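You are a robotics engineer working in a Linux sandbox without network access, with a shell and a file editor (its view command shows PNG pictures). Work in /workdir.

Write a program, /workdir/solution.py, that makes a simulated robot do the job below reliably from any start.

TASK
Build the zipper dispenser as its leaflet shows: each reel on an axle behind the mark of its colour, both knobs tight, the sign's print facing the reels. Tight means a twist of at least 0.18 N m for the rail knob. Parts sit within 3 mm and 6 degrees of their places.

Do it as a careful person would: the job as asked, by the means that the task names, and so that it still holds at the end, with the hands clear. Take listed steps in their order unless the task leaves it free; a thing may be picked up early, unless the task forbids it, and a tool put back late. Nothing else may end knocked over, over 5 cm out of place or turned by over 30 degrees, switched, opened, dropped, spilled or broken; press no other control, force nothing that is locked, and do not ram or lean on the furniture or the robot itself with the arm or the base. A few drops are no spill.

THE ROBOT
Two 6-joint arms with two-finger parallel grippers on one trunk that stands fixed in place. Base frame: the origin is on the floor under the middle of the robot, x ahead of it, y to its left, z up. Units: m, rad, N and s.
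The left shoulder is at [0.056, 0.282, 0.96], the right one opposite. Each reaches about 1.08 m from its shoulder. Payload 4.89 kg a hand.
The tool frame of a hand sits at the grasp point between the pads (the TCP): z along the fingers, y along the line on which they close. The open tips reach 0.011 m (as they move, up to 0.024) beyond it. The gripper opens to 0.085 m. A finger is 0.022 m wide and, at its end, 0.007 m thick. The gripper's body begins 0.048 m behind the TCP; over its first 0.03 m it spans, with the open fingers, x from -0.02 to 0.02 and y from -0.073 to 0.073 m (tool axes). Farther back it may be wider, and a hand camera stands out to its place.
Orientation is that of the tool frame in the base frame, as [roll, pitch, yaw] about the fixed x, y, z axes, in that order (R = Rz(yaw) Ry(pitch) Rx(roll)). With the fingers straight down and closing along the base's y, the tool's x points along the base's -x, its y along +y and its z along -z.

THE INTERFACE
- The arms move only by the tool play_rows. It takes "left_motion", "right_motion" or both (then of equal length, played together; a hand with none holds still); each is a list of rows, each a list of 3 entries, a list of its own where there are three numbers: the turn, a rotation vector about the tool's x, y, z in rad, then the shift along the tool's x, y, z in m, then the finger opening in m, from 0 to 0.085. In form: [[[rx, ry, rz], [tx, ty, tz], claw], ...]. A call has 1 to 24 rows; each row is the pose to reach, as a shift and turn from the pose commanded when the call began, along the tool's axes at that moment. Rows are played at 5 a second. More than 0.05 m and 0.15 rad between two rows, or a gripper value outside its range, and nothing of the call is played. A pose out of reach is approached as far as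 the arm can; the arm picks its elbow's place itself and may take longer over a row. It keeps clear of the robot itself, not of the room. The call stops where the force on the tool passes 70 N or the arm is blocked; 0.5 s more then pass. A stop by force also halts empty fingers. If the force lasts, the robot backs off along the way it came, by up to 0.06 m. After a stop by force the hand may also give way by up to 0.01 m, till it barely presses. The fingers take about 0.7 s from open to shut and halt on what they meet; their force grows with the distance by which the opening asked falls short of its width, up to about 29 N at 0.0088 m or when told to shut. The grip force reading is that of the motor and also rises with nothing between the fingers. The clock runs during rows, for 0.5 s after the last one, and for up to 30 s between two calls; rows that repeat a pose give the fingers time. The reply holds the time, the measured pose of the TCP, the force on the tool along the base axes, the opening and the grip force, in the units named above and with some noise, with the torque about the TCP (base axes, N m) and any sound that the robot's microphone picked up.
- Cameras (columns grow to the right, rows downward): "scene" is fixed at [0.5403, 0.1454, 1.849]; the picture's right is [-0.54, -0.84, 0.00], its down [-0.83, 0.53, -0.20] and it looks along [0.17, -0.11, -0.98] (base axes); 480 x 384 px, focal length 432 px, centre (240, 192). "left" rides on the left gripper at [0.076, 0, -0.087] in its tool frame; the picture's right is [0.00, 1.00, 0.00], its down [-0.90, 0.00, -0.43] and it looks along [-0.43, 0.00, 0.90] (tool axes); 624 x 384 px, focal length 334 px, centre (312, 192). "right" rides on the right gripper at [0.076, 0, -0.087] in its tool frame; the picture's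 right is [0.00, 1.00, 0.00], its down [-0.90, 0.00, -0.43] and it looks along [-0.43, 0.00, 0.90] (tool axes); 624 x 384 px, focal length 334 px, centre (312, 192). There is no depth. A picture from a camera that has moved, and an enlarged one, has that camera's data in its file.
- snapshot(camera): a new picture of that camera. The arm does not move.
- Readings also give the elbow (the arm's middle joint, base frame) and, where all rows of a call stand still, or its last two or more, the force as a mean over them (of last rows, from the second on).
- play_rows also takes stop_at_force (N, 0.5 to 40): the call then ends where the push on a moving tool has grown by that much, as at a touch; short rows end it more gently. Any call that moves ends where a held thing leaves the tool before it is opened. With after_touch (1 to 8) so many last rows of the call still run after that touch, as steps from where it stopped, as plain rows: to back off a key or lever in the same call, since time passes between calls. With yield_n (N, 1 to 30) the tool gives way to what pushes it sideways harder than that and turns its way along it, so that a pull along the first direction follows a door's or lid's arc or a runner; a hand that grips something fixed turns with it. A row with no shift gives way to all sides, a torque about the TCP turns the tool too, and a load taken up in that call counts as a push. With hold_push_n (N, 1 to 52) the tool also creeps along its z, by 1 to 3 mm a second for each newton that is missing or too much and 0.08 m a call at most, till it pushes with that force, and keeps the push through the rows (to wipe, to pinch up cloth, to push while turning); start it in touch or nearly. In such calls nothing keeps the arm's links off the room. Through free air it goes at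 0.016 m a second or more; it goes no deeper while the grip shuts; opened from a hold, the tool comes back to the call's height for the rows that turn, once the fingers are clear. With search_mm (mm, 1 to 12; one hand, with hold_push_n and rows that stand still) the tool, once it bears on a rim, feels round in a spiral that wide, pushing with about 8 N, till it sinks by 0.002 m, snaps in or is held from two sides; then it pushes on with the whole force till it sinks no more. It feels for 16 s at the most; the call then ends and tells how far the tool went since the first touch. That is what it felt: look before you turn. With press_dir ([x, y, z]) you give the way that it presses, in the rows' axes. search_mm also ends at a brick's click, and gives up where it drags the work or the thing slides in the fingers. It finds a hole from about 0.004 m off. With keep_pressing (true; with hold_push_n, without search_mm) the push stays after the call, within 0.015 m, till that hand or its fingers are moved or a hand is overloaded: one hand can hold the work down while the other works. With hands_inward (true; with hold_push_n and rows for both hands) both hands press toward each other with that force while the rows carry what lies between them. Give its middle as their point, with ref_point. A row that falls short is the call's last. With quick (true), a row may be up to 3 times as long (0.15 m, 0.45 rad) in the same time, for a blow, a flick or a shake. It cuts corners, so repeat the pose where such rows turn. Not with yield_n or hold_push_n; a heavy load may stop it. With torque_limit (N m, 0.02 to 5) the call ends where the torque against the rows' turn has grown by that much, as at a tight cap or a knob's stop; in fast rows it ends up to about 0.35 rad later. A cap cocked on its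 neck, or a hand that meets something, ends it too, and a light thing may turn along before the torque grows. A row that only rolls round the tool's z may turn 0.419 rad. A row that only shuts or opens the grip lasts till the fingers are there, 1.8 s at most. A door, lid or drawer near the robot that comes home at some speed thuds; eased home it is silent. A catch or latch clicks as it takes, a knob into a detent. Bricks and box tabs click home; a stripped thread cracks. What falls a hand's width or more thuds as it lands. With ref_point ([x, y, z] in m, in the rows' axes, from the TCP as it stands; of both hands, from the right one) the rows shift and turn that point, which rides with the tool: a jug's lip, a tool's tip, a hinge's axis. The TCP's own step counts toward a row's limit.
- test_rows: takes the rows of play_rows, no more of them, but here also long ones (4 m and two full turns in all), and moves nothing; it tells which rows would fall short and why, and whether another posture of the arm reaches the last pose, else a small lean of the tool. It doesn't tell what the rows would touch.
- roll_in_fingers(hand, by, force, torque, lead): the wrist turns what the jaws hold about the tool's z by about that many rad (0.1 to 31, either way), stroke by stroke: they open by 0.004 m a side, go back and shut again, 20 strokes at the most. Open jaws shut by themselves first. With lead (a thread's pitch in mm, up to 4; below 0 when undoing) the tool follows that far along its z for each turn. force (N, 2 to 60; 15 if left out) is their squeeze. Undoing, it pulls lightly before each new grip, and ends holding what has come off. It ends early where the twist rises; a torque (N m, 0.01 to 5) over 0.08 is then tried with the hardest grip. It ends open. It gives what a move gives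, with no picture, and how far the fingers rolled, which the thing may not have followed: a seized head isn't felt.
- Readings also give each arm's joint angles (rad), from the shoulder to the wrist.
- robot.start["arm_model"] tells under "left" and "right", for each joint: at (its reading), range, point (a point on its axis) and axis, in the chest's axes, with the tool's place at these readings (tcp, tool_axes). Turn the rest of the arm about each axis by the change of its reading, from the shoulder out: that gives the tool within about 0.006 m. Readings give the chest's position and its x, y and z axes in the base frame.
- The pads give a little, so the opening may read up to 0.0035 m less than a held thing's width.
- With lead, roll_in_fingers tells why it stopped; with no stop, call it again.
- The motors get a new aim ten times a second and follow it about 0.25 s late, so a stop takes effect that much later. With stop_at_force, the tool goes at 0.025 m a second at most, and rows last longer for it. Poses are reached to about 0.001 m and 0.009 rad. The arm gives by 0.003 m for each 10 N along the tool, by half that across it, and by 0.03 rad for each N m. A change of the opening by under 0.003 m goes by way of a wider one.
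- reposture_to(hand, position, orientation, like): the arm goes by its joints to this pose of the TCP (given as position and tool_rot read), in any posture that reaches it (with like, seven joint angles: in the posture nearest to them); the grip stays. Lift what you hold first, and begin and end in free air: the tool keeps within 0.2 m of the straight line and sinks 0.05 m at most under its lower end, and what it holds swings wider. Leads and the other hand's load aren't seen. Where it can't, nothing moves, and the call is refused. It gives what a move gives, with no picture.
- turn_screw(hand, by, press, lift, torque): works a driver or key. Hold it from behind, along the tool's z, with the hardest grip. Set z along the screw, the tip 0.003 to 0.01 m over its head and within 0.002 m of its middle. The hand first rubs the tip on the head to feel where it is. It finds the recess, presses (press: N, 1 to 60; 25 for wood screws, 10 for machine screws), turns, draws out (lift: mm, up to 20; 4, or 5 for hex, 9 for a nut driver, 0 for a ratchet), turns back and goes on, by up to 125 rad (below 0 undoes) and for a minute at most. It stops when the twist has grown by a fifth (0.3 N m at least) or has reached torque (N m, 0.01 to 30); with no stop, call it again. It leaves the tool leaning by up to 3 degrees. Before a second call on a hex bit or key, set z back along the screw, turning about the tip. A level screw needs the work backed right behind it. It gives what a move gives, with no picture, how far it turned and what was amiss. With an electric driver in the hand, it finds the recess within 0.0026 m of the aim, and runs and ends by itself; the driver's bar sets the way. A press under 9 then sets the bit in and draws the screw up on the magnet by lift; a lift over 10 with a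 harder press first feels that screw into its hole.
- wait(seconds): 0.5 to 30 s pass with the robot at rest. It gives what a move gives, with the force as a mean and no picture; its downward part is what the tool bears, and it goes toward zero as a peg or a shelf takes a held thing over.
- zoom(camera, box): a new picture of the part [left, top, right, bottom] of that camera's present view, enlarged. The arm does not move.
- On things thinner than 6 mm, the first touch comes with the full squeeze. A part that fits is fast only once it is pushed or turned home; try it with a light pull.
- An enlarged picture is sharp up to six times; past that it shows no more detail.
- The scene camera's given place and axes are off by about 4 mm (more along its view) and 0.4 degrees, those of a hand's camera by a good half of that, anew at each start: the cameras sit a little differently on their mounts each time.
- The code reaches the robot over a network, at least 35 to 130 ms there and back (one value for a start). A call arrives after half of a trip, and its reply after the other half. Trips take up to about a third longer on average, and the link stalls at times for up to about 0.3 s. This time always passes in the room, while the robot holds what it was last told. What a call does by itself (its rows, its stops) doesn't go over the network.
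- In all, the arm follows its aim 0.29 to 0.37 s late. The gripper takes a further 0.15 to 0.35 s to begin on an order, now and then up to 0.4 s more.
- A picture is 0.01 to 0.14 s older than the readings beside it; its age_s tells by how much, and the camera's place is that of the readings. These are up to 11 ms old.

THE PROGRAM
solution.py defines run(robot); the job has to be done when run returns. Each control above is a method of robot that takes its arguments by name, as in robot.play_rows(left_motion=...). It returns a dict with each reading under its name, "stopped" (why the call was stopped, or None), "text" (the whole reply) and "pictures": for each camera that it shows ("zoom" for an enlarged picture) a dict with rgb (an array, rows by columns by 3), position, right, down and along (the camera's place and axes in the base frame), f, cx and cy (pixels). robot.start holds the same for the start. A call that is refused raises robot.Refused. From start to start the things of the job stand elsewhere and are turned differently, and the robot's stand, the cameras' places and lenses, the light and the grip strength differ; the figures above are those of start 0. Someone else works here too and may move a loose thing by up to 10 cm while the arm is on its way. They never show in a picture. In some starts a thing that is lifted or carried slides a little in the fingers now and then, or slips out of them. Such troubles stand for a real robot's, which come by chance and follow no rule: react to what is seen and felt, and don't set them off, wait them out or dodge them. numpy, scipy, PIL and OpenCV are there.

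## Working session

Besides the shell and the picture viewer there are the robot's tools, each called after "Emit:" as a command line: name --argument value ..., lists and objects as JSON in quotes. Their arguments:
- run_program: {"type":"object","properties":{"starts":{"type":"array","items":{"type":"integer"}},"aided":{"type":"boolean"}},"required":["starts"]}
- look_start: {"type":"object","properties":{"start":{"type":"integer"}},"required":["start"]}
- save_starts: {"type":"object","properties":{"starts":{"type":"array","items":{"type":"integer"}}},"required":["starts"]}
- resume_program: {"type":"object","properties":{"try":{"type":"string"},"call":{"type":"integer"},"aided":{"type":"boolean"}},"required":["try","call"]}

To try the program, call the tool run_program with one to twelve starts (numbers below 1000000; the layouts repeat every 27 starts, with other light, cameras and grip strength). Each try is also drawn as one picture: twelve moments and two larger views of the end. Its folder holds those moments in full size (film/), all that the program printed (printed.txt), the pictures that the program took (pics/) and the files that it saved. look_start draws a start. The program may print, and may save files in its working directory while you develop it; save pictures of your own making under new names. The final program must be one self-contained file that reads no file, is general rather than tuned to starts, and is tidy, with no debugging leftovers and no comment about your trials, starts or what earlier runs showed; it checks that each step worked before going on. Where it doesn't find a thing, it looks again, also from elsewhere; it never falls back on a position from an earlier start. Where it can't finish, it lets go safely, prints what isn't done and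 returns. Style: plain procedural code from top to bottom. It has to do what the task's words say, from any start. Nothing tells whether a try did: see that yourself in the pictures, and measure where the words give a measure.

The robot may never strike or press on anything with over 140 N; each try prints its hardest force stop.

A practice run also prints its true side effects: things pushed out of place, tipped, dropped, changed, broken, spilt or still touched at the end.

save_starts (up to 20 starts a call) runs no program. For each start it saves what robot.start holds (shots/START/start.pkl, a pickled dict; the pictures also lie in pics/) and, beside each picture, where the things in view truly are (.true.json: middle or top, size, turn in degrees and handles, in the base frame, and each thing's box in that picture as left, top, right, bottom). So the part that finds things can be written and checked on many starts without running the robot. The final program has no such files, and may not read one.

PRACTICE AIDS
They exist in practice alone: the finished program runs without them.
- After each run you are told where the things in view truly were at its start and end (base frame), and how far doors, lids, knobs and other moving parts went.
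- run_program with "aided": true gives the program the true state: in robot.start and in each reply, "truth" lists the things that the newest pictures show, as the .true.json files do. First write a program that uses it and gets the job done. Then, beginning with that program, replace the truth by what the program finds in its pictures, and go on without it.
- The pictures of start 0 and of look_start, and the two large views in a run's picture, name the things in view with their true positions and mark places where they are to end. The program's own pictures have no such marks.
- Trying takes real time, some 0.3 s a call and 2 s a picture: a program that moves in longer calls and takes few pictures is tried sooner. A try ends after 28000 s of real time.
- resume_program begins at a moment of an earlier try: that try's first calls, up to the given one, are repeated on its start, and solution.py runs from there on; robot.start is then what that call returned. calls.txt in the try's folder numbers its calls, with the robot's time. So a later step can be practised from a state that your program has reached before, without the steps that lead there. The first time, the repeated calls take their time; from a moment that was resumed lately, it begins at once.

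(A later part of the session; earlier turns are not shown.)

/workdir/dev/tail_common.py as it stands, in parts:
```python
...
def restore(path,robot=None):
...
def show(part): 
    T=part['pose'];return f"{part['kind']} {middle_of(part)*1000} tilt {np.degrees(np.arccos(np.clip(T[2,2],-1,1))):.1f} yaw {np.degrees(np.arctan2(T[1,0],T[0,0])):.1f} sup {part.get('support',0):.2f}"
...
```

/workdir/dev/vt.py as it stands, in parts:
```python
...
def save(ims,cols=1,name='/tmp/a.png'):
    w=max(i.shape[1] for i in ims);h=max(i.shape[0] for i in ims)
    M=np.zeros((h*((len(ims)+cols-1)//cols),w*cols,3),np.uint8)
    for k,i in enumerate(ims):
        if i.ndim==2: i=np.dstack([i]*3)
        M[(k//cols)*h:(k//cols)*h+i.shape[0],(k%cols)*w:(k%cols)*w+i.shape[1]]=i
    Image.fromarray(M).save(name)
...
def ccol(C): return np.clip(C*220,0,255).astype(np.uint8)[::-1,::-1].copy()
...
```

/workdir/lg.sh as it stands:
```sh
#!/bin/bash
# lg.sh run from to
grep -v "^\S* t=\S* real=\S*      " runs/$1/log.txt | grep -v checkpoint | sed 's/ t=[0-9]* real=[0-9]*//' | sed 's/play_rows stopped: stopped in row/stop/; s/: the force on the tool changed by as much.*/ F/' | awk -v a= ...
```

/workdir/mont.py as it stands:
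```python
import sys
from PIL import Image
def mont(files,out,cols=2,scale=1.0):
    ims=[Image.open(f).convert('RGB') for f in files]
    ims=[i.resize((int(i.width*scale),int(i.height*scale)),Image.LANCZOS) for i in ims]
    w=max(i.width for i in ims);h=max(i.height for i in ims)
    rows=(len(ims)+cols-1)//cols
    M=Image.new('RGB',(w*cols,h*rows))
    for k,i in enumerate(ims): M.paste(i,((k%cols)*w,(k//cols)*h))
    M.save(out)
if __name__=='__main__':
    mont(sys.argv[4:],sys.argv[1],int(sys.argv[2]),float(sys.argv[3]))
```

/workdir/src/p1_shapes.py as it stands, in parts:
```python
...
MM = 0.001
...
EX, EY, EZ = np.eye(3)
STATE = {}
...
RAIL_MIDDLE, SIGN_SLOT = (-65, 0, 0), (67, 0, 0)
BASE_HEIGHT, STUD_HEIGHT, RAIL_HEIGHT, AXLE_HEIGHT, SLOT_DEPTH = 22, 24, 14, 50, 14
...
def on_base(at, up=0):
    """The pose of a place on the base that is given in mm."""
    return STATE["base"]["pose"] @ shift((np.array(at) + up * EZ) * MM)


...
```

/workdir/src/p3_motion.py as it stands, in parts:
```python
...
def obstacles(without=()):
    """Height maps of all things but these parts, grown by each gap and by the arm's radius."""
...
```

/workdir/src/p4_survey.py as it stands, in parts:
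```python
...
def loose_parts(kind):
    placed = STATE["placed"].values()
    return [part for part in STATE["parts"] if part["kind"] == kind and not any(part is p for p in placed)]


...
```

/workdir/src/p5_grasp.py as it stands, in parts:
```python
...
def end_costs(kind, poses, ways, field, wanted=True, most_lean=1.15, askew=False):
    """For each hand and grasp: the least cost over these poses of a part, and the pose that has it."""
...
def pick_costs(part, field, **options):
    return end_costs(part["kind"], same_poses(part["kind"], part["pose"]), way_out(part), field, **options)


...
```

View /tmp/a.png

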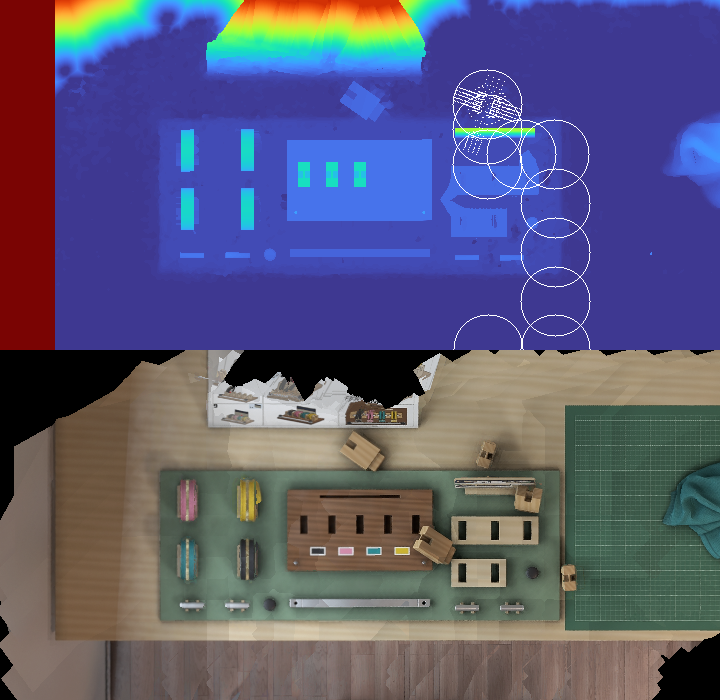

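```bash
cd /workdir; for r in runs/01[89]_*; do echo "== $r: picks $(grep -c 'picked, width' $r/log.txt) outs $(grep -c 'play_rows stopped.*left the tool' $r/log.txt)"; grep "SLIPPED" $r/log.txt | sed 's/ t=[0-9]* real=[0-9]*//; s/ fingers //' | awk '{print}' | cut -c1-125 | grep -v "knob\|axle\|reel" | head -8; done
```

```text
== runs/018_start0: picks 20 outs 0
== runs/018_start1: picks 18 outs 0
== runs/018_start2: picks 23 outs 0
== runs/018_start3: picks 18 outs 0
== runs/018_start4: picks 19 outs 1
== runs/018_start5: picks 22 outs 2
== runs/019_start0: picks 19 outs 0
[185] take_aim upright SLIPPED n 270 sup 0.69 w 50.2 moved [-0.5 -0.1 -1.3] [-0.3  0.4  0.4] off square 0.8 l 0.84 [-0.4  0. 
[210] check_grip upright SLIPPED n 119 sup 0.65 w 49.9 moved [-1.4  1.5  0.2] [ 0.4  0.5 -0.1] off square 0.7 cpu 0
[273] check_grip upright SLIPPED n 116 sup 0.67 w 49.8 moved [-1.3  1.2  1.2] [0.1 0.7 0.3] off square 0.6 cpu 0
[306] check_grip upright SLIPPED n 141 sup 0.75 w 53.8 moved [ 0.5  4.  -0.9] [-6.5  0.5 -3.6] off square 13.4 cpu 0
[311] check_grip upright SLIPPED n 425 sup 0.74 w 53.8 moved [ 1.5  4.  -1.4] [-6.6  0.3 -3.8] off square 13.2 cpu 0
== runs/019_start1: picks 18 outs 0
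[277] take_aim upright SLIPPED n 192 sup 0.81 w 24.0 moved [ 0.9 -1.4 -2. ] [-0.7 -0.4  0.8] off square 1.1 r 0.70 [0.1 0.  0
[794] check_grip sign SLIPPED n 44 sup 0.69 w 4.9 moved [-26.8  -6.3 -29.6] [ 2.  -8.2 -0.7] off square 8.0 cpu 1
[799] check_grip sign SLIPPED n 307 sup 0.86 w 4.9 moved [ 5.4 -6.5 -2.2] [ 1.6  4.8 -0.8] off square 5.0 cpu 3
== runs/019_start2: picks 20 outs 0
[295] check_grip upright SLIPPED n 115 sup 0.66 w 49.9 moved [-0.9 -0.3 -0.3] [-0.4  1.  -0.2] off square 1.0 cpu 0
[299] check_grip upright SLIPPED n 292 sup 0.77 w 49.9 moved [-1.  -0.4 -0.2] [-0.7  1.1 -0.2] off square 1.2 cpu 1
== runs/019_start5: picks 21 outs 0
[296] check_grip upright SLIPPED n 112 sup 0.72 w 50.2 moved [-0.2  0.  -0.6] [-7.4  5.  15.8] off square 0.4 cpu 1
[301] check_grip upright SLIPPED n 350 sup 0.75 w 50.2 moved [-0.7  0.  -0.9] [-7.6  4.1 15.8] off square 0.9 cpu 3
[336] check_grip rail SLIPPED n 51 sup 0.82 w 16.1 moved [-1.4 -0.2  4.4] [-0.   1.4  0.1] off square 1.7 cpu 0
== runs/019_start6: picks 18 outs 0
[271] check_grip upright SLIPPED n 118 sup 0.60 w 50.1 moved [-0.9 -0.2  5.3] [ 0.  -1.5  0. ] off square 1.4 cpu 0
[275] check_grip upright SLIPPED n 369 sup 0.80 w 50.1 moved [0.1 0.  6. ] [-0.1  0.2 -0.4] off square 0.4 cpu 0
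== runs/019_start7: picks 14 outs 2
[438] take_aim upright SLIPPED n 235 sup 0.83 w 50.2 moved [ 0.9 -0.1 -0.4] [-0.1 -0.4 -0.8] off square 0.9 r 0.82 [0.1 0.1 0
[463] check_grip upright SLIPPED n 34 sup 0.62 w 24.2 moved [-6.5  0.6  4.7] [ 0.6 -3.   0.1] off square 3.3 cpu 1
[724] check_grip upright SLIPPED n 13 sup 0.56 w 24.0 moved [-1.1  0.2  0.9] [ 0.2  3.  -0.1] off square 3.3 cpu 0
[983] take_aim upright SLIPPED n 231 sup 0.85 w 50.1 moved [-0.6 -0.5  1.4] [-0.3 -4.6 -0.5] off square 4.6 r 0.87 [0.2 0.  0
```

```bash
cd /workdir; for r in runs/018_start4 runs/018_start5; do echo == $r; grep -B4 -A1 'play_rows stopped.*left the tool' $r/log.txt | sed 's/ real=[0-9]*//' | cut -c1-200; done; grep -B3 'play_rows stopped.*left the tool' runs/019_start7/log.txt | cut -c1-150; sed -n 195,198p runs/019_start7/calls.txt; ls runs/019_start7 | grep -v "^ck_\|^o0\|^o1\|^v\|^map"
```

```text
== runs/018_start4
[480 t=887] plan right cost 5.25 w 50 rest z pick [ 26.5   8.9 -96. ] z place [ 12.9 -22.4 -96.6] tcp in part [ 0.  20.7 28.4] to [ 709.3 -479.4  752.7] skew 5
[483 t=901]  refit take_hold upright sup 0.82 moved [-0.5  0.2  0.4] [-0.1 -0.1 -0.1]
[486 t=908]  picked, width 50.2 force [ 1.1 -0.3  0. ]
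[488 t=910]  fingers check_grip upright sup 0.71 w 50.2 moved [-2.   0.5  2.2] [ 0.3 -5.3  0.1] off square 5.6 cpu 0
[490 t=919]     play_rows stopped: stopped in row 9 (right hand): the held thing left the tool; the commanded pose is now the measured one
[490 t=919] TROUBLE the right arm stopped on its way: stopped in row 9 (right hand): the held thing left the tool; the commanded pose is now the measured one
== runs/018_start5
[1519 t=3202]   plan_move cost 5.11 cpu 8
[1519 t=3202] plan right cost 5.11 w 16  z pick [ 24.1  -2.3 -97. ] z place [  -0.1    0.  -100. ] tcp in part [ 0.  0. 32.] to [738.9  74.1 770. ] skew 16
[1523 t=3224]  refit take_hold rail sup 0.71 moved [-0.2 -0.1  0.4] [ 0.  -0.2  0.1]
[1526 t=3231]  picked, width 19.7 force [-5.3  0.6  0.9]
[1527 t=3232]     play_rows stopped: stopped in row 7 (right hand): the held thing left the tool; the commanded pose is now the measured one
[1528 t=3234]     play_rows stopped: stopped in row 6 (right hand): the force on the tool changed by as much as was asked; the commanded pose now l
--
[1671 t=3452]   plan_move cost 4.88 cpu 5
[1671 t=3452] plan left cost 4.88 w 16  z pick [ 23.9  -9.5 -96.6] z place [  -0.1    0.1 -100. ] tcp in part [-0. -0. 29.] to [743.3  74.9 770. ] skew 15
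[1675 t=3472]  refit take_hold rail sup 0.61 moved [-0.2  0.   0.4] [ 0.  -0.1 -0. ]
[1678 t=3478]  picked, width 17.0 force [-5.2  0.8 -0.7]
[1679 t=3481]     play_rows stopped: stopped in row 9 (left hand): the held thing left the tool; the commanded pose is now the measured one
[1680 t=3483]     play_rows stopped: stopped in row 8 (left hand): the force on the tool changed by as much as was asked; the commanded pose now li
[191 t=323 real=589]  refit take_hold upright sup 0.81 moved [0.5 0.6 0.5] [-0.2 -0.3  0.3]
[194 t=329 real=596]  picked, width 24.400000000000002 force [-0.5  0.3  0.3]
[196 t=332 real=602]  fingers check_grip upright  n 100 sup 0.75 w 24.4 moved [ 0.1  0.5 -0.1] [0.2 0.8 0. ] off square 0.8 cpu 0
[197 t=334 real=607]     play_rows stopped: stopped in row 7 (right hand): the held thing left the tool; the commanded pose is now the measured one
--
[1000 t=1826 real=2501]  refit take_hold rail sup 0.90 moved [-0.  -0.  -0.3] [ 0.  -0.   0.1]
[1003 t=1833 real=2507]  picked, width 16.0 force [0.2 0.4 0.5]
[1005 t=1835 real=2510]  fingers check_grip rail  n 46 sup 0.78 w 16.0 moved [-0.1 -0.2  0.2] [-0. -0.  0.] off square 0.3 cpu 0
[1006 t=1838 real=2513]     play_rows stopped: stopped in row 6 (right hand): the held thing left the tool; the commanded pose is now the measured one
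195 331.8 s play_rows
196 331.9 s zoom
197 334.0 s play_rows
198 335.9 s play_rows
calls.txt
film
film.png
log.txt
pics
printed.txt
solution.py
```

```bash
cd /workdir; for r in runs/019_start[01256]; do echo "== $r"; grep "fingers .* knob" $r/log.txt | sed 's/ t=[0-9]* real=[0-9]*//; s/ fingers //' | cut -c1-125 | grep -A1 SLIPPED | grep -v "^--"; done; ./lg.sh 019_start1 400 445 170 | grep -v refit
```

```text
== runs/019_start0
== runs/019_start1
[412] take_aim knob SLIPPED n 87 sup 0.62 w 26.3 moved [-0.1 -1.3 -1.2] [ 0.1 15.9 -0.3] off square 15.8 r 0.77 [ 1.4 -1.4 -1
[416] check_grip knob SLIPPED n 38 sup 0.73 w 26.3 moved [-1.1  0.3  1.6] [ -0.  -15.7   0. ] off square 0.1 cpu 1
[421] check_grip knob SLIPPED n 99 sup 0.76 w 26.3 moved [-0.4  0.3  1.2] [ -0.1 -13.2   0. ] off square 2.6 cpu 2
[424] check_grip knob  n 39 sup 0.71 w 26.3 moved [-0.   0.1 -0. ] [-0.  -0.1  0. ] off square 2.6 cpu 0
[433] take_aim knob SLIPPED n 90 sup 0.65 w 26.3 moved [ 0.7 -0.6 -1.4] [  0.2 -11.    0. ] off square 8.4 r 0.87 [ 0.3 -1.6 
[435] check_grip knob  n 38 sup 0.60 w 26.3 moved [0.  0.3 0.3] [-0. -0. -0.] off square 8.4 cpu 0
== runs/019_start2
[537] check_grip knob SLIPPED n 38 sup 0.66 w 26.0 moved [-1.7 -1.2  0.9] [ 0.2  9.5 -0.1] off square 9.3 cpu 1
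[544] check_grip knob SLIPPED n 107 sup 0.67 w 26.0 moved [-0.8 -0.9 -0. ] [0. 0. 0.] off square 0.3 cpu 2
[547] check_grip knob  n 39 sup 0.67 w 26.0 moved [-0.1 -0.3  0.2] [ 0. -0.  0.] off square 0.3 cpu 0
[556] take_aim knob SLIPPED n 100 sup 0.68 w 26.0 moved [ 0.9 -0.5 -0.9] [ 0.3  1.9 -0.1] off square 1.7 l 0.71 [ 0.5  1.3 -0
[581] check_grip knob  n 38 sup 0.68 w 25.9 moved [ 0.4  0.3 -0.2] [-0.   0.1  0. ] off square 0.2 cpu 0
[593] take_aim knob SLIPPED n 120 sup 0.52 w 25.9 moved [ 1.5  1.  -3.5] [ 0.  0. -0.] off square 0.2 r 0.83 [ 0.3 -0.3 -1.4]
== runs/019_start5
[374] check_grip knob SLIPPED n 39 sup 0.71 w 26.0 moved [-1.7  0.3  2.1] [ 0. -0.  0.] off square 0.4 cpu 0
[381] check_grip knob  n 109 sup 0.65 w 26.0 moved [-0.3  0.2  0.5] [0.  0.1 0. ] off square 0.3 cpu 2
[384] check_grip knob SLIPPED n 39 sup 0.73 w 26.0 moved [-1.6  0.   2.2] [ 0. -0. -0.] off square 0.4 cpu 0
[389] check_grip knob SLIPPED n 124 sup 0.76 w 26.0 moved [-1.4 -0.1  2. ] [-0.1  2.6 -0.1] off square 2.4 cpu 2
[399] take_aim knob SLIPPED n 96 sup 0.61 w 26.0 moved [ 2.4  0.1 -2.5] [-0.  0.  0.] off square 2.4 l 0.66 [-0.6 -0.4 -0.5] 
[423] check_grip knob  n 37 sup 0.79 w 25.3 moved [-0.7 -0.   0.1] [-0.  -0.1 -0. ] off square 0.2 cpu 0
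[435] take_aim knob SLIPPED n 111 sup 0.69 w 25.3 moved [ 0.7 -0.1 -2.1] [ 0. -0.  0.] off square 0.2 r 0.87 [-0.8 -0.6 -0.8]
== runs/019_start6
[381] check_grip knob SLIPPED n 38 sup 0.61 w 26.1 moved [-0.9  1.1  0.8] [-0. -0.  0.] off square 0.2 cpu 0
[388] check_grip knob SLIPPED n 108 sup 0.77 w 26.1 moved [-1.   0.9  0.5] [0. 0. 0.] off square 0.2 cpu 0
[392] check_grip knob  n 41 sup 0.80 w 26.1 moved [-0.2  0.4  0.2] [ 0. -0.  0.] off square 0.2 cpu 0
[400] take_aim knob SLIPPED n 106 sup 0.76 w 26.1 moved [ 2.   0.1 -1.3] [0.3 3.4 0.1] off square 3.5 l 0.84 [ 0.7 -0.7 -0.1]
[424] check_grip knob  n 39 sup 0.69 w 26.0 moved [-0.5  0.2 -0.1] [-0.  -0.1  0. ] off square 0.1 cpu 0
[436] take_aim knob SLIPPED n 110 sup 0.69 w 26.0 moved [ 0.2  1.  -2.4] [-0.  -1.8 -0.1] off square 1.7 r 0.89 [ 0.5 -1.1 -0
[401]  fingers check_grip knob  n 38 sup 0.66 w 26.3 moved [-0.5 -1.  -0.2] [ 0. -0.  0.] off square 0.3 cpu 0
[403]  fingers check_grip knob  n 39 sup 0.64 w 26.3 moved [-0.7 -0.8 -0.1] [ 0.  -0.1  0. ] off square 0.4 cpu 0
[412]  fingers take_aim knob SLIPPED n 87 sup 0.62 w 26.3 moved [-0.1 -1.3 -1.2] [ 0.1 15.9 -0.3] off square 15.8 r 0.77 [ 1.4 -1.4 -1.3] l 0.78 [ 1.  -1.1  0.4] l 0.67 [
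[416]  fingers check_grip knob SLIPPED n 38 sup 0.73 w 26.3 moved [-1.1  0.3  1.6] [ -0.  -15.7   0. ] off square 0.1 cpu 1
[421]  fingers check_grip knob SLIPPED n 99 sup 0.76 w 26.3 moved [-0.4  0.3  1.2] [ -0.1 -13.2   0. ] off square 2.6 cpu 2
[424]  fingers check_grip knob  n 39 sup 0.71 w 26.3 moved [-0.   0.1 -0. ] [-0.  -0.1  0. ] off square 2.6 cpu 0
[433]  fingers take_aim knob SLIPPED n 90 sup 0.65 w 26.3 moved [ 0.7 -0.6 -1.4] [  0.2 -11.    0. ] off square 8.4 r 0.87 [ 0.3 -1.6 -0.8] l 0.75 [ 1.  -1.   0.4] l 0.63
[435]  fingers check_grip knob  n 38 sup 0.60 w 26.3 moved [0.  0.3 0.3] [-0. -0. -0.] off square 8.4 cpu 0
[442]  fingers take_aim knob  n 86 sup 0.61 w 26.3 moved [0.6 0.4 0. ] [-0.  -0.1 -0. ] off square 8.5 r 0.76 [ 0.8 -1.9 -0.5] l 0.64 [ 0.2 -0.5  1. ] l 0.72 [ 0.9 -0.6  
[445]     stop 10 (right hand) F
[445]   push left 7.0 [-0.2 -0.8 -1.1] [ 40. -90.  10.]
```

```bash
cd /workdir; python3 mont.py /tmp/a.png 1 0.8 runs/019_start1/o0412_take_aim_knob.jpg runs/019_start1/o0433_take_aim_knob.jpg runs/019_start1/o0421_check_grip_knob.jpg runs/019_start2/o0593_take_aim_knob.jpg
```

```text
(no output)
```

View /tmp/a.png

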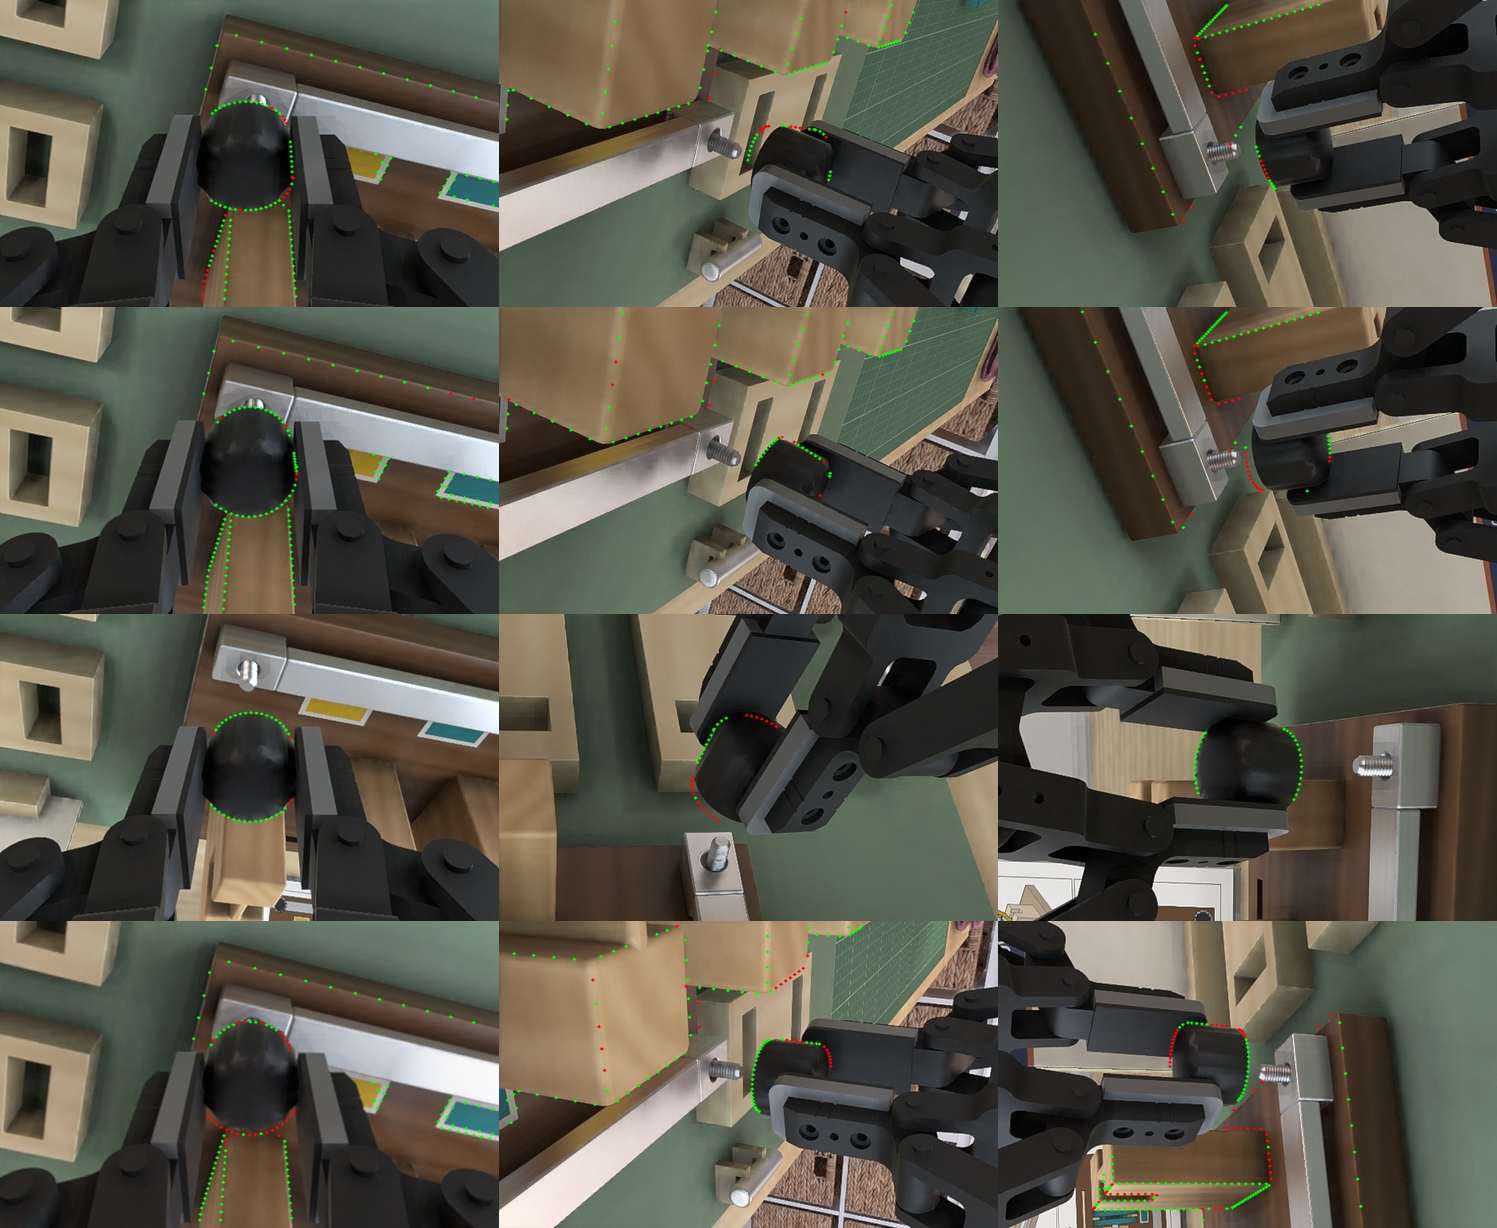

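```bash
cd /workdir; grep -n "other arm" runs/019_start*/log.txt runs/018_start*/log.txt runs/019_start*/printed.txt | cut -c1-330 | head; grep -c "route_with" solution.py; grep -h "TROUBLE" runs/019_start[01256]/log.txt | sed 's/ t=[0-9]* real=[0-9]*//' | cut -c1-150
```

```text
runs/018_start2/log.txt:80:[280 t=549 real=761]     play_rows stopped: stopped in row 4 (left hand): the arm was blocked (hand on the other arm); the commanded pose is now the measu
runs/018_start2/log.txt:81:[280 t=549 real=761] TROUBLE the right arm stopped on its way: stopped in row 4 (left hand): the arm was blocked (hand on the other arm); the commanded pose is now the measured one
2
[717] TROUBLE the left arm stopped on its way: stopped in row 22 (left hand): the force on the tool changed by as much as was asked; the commanded pos
[800] TROUBLE there is no way for the sign
[800] TROUBLE there is no place for the sign
[969] TROUBLE no such part is to be seen where it can be gripped
[1112] TROUBLE the sign isn't where it was
[316] TROUBLE the upright has been moved
[880] TROUBLE the left arm stopped on its way: stopped in row 20 (left hand): the force on the tool changed by as much as was asked; the commanded pos
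[624] TROUBLE there is no way for the axle
[694] TROUBLE the axle doesn't go in
[710] TROUBLE the axle isn't in the fingers
[777] TROUBLE the axle doesn't go in
[960] TROUBLE the right arm stopped on its way: out of reach
[961] TROUBLE the right arm stopped on its way: out of reach
[778] TROUBLE no such part is to be seen where it can be gripped
```

```bash
cd /workdir; ./lg.sh 019_start5 950 975 200; grep -h "^\[96[01] " runs/019_start5/log.txt | cut -c1-250; sed -n 958,963p runs/019_start5/calls.txt; echo; ./lg.sh 019_start6 760 800 200 | head -30; echo; ./lg.sh 019_start2 305 325 200; ./lg.sh 018_start2 270 285
```

```text
[951]  fingers check_grip axle  n 49 sup 0.45 w 12.0 moved [-0.8 -0.5 -0.2] [0. 0. 0.] off square 0.2 cpu 1
[954]  fingers check_grip axle SLIPPED n 53 sup 0.58 w 12.0 moved [-3.7 -0.2 17. ] [  0.1 -12.6   0.1] off square 12.6 cpu 1
[959]  fingers check_grip axle  n 138 sup 0.60 w 12.0 moved [0.  0.4 0.8] [-0.  -0.1  0. ] off square 0.2 cpu 2
[960] TROUBLE the right arm stopped on its way: out of reach
[960] ===== clear_hands ()
[961] TROUBLE the right arm stopped on its way: out of reach
[964]   let go left
[966] ===== clear_hands ()
[960 t=2282 real=3029] TROUBLE the right arm stopped on its way: out of reach
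[960 t=2282 real=3029] ===== clear_hands ()
[960 t=2282 real=3029] checkpoint clear_hands
[961 t=2283 real=3031] TROUBLE the right arm stopped on its way: out of reach
958 2277.1 s play_rows
959 2277.2 s zoom
960 2281.7 s play_rows
961 2282.9 s play_rows
962 2284.0 s play_rows
963 2285.7 s play_rows

[765]  refit follow base sup 0.80 moved [-0.4  0.3 -0. ] [0.  0.  0.1]
[765]  fingers take_aim reel  n 139 sup 0.88 w 25.9 moved [0.3 0.3 0.4] [ 0.2  0.  -0.1] off square 0.2 l 0.82 [ 0.2 -0.6  0.3] r 0.83 [0.1 0.2 0.9] cpu 0
[769]     stop 2 (left hand) F
[769]   push left -1.3 [0.5 0.3 1.2] [-10.  10.   0.]
[771]   let go left
[773]  refit follow base sup 0.85 moved [-0.2  0.2 -0. ] [0. 0. 0.]
[773]  refit is_seated reel sup 0.91 moved [-1.   0.6 -0.2] [ 0.2  0.5 -0. ] l 0.88 [ 0.2 -0.4  0.2] r 0.83 [-0.   0.2  0.7]
[773] ===== fit_sign ((67, 0, 0),)
[778] inspect True sign [ 897.4 -198.1  826.7] tilt 5.9 yaw -0.1 sup 0.80 cpu 1.9
[778]   plan_move cost inf cpu 1
[778] TROUBLE no such part is to be seen where it can be gripped
[778] ===== clear_hands ()
[779] ===== clear_hands ()

[306]     stop 12 (right hand) F
[306]   push left -1.2 [0.1 0.  0. ] [-40. -10. -20.]
[308]   let go right
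[312] inspect True upright [ 711.6 -412.7  752.1] tilt 89.8 yaw -89.9 sup 0.75 cpu 0.8
[312]   plan_move cost 2.21 cpu 0
[312] plan right cost 2.21 w 50  z pick [-70.5   0.9 -70.9] z place [ -0.   70.7 -70.7] tcp in part [-0.  15.2 31.2] to [813.6 -40.2 771.7] skew 0
[316]  refit take_hold upright sup 0.34 moved [-1.1 -2.2 -0.7] [ 0.2 -0.3 -0.2]
[316] TROUBLE the upright has been moved
[316] ===== clear_hands ()
[317] ===== clear_hands ()
[270]  picked, width 49.8 force [-0.3  0.1 -0.1]
[272]  fingers check_grip upright sup 0.19 w 49.8 moved [-3.9 -0.3 14.2] [  0.1 -26.2   0.2] off square 26.2 cpu 1
[276]  fingers check_grip upright sup 0.82 w 49.8 moved [-0.5 -0.  -3. ] [ 0.1 -0.3 -0.3] off square 0.6 cpu 0
[279]  fingers check_grip upright sup 0.76 w 49.8 moved [-0.8  0.   2. ] [0.2 0.9 0.3] off square 0.7 cpu 0
[280]     stop 4 (left hand): the arm was blocked (hand on the other arm); the commanded pose is now the measu
[280] TROUBLE the right arm stopped on its way: stopped in row 4 (left hand): the arm was blocked (hand on the other arm); the commanded pose is now the measured one
[280] ===== clear_hands ()
[282]  fingers check_grip upright sup 0.70 w 49.8 moved [0.6 0.1 0.1] [ 0.2 -0.3  0.2] off square 0.5 cpu 0
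[284]  fingers check_grip upright sup 0.64 w 49.8 moved [ 0.1 -0.1 -0.4] [0.2 0.  0.3] off square 0.6 cpu 1
```

```bash
cd /workdir; cat > /tmp/t1.py <<'E'
exec(open('/workdir/dev/vt.py').read())
restore('/workdir/runs/019_start6/ck_778_clear_hands.pkl')
part=loose_parts('sign')[0];print(show(part));print(np.round(part['pose'],3))
goals,way=on_base(SIGN_SLOT,-SLOT_DEPTH)[None],(SLOT_DEPTH+6)*MM*EZ
field=obstacles([part])
placing=end_costs('sign',goals,way,field,most_lean=1.45)
for askew in (False,True):
    picking=pick_costs(part,field,most_lean=1.45,askew=askew)
    print(np.isfinite(placing[0]).sum(1),np.isfinite(picking[0]).sum(1),np.isfinite(placing[0]+picking[0]).sum(1))
H=field[0]
im=cv2.applyColorMap(np.clip((H-0.72)*700,0,255).astype(np.uint8),cv2.COLORMAP_TURBO)[...,::-1].copy()
save([im[::-1,::-1],ccol(STATE['map']['colours'])]+[v['rgb'] for v in part['views']],2)
E
python3 /tmp/t1.py; ./lg.sh 019_start6 779 1000 200 | grep "sign" | head -5
```

```text
sign [ 897.4 -198.1  826.7] tilt 174.1 yaw -0.1 sup 0.80
[[ 1.  -0.  -0.1  0.9]
 [-0.  -1.   0.  -0.2]
 [-0.1 -0.  -1.   0.9]
 [ 0.   0.   0.   1. ]]
[100  28] [0 0] [0 0]
[100  28] [0 0] [0 0]
[918] ===== fit_sign ((67, 0, 0),)
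[922] inspect True sign [ 897.5 -197.3  826.9] tilt 5.9 yaw -0.1 sup 0.87 cpu 1.0
[926]  refit take_hold sign sup 0.61 moved [-0.1  0.3  0.4] [-0.2 -0.  -0.2]
[931]  fingers check_grip sign  n 55 sup 0.80 w 4.9 moved [-0.2  0.   0.3] [ 0.1  0.  -0. ] off square 0.2 cpu 0
[933]  fingers check_grip sign  n 55 sup 0.80 w 4.9 moved [ 0.1 -0.   0.2] [-0.   0.1 -0. ] off square 0.1 cpu 0
```

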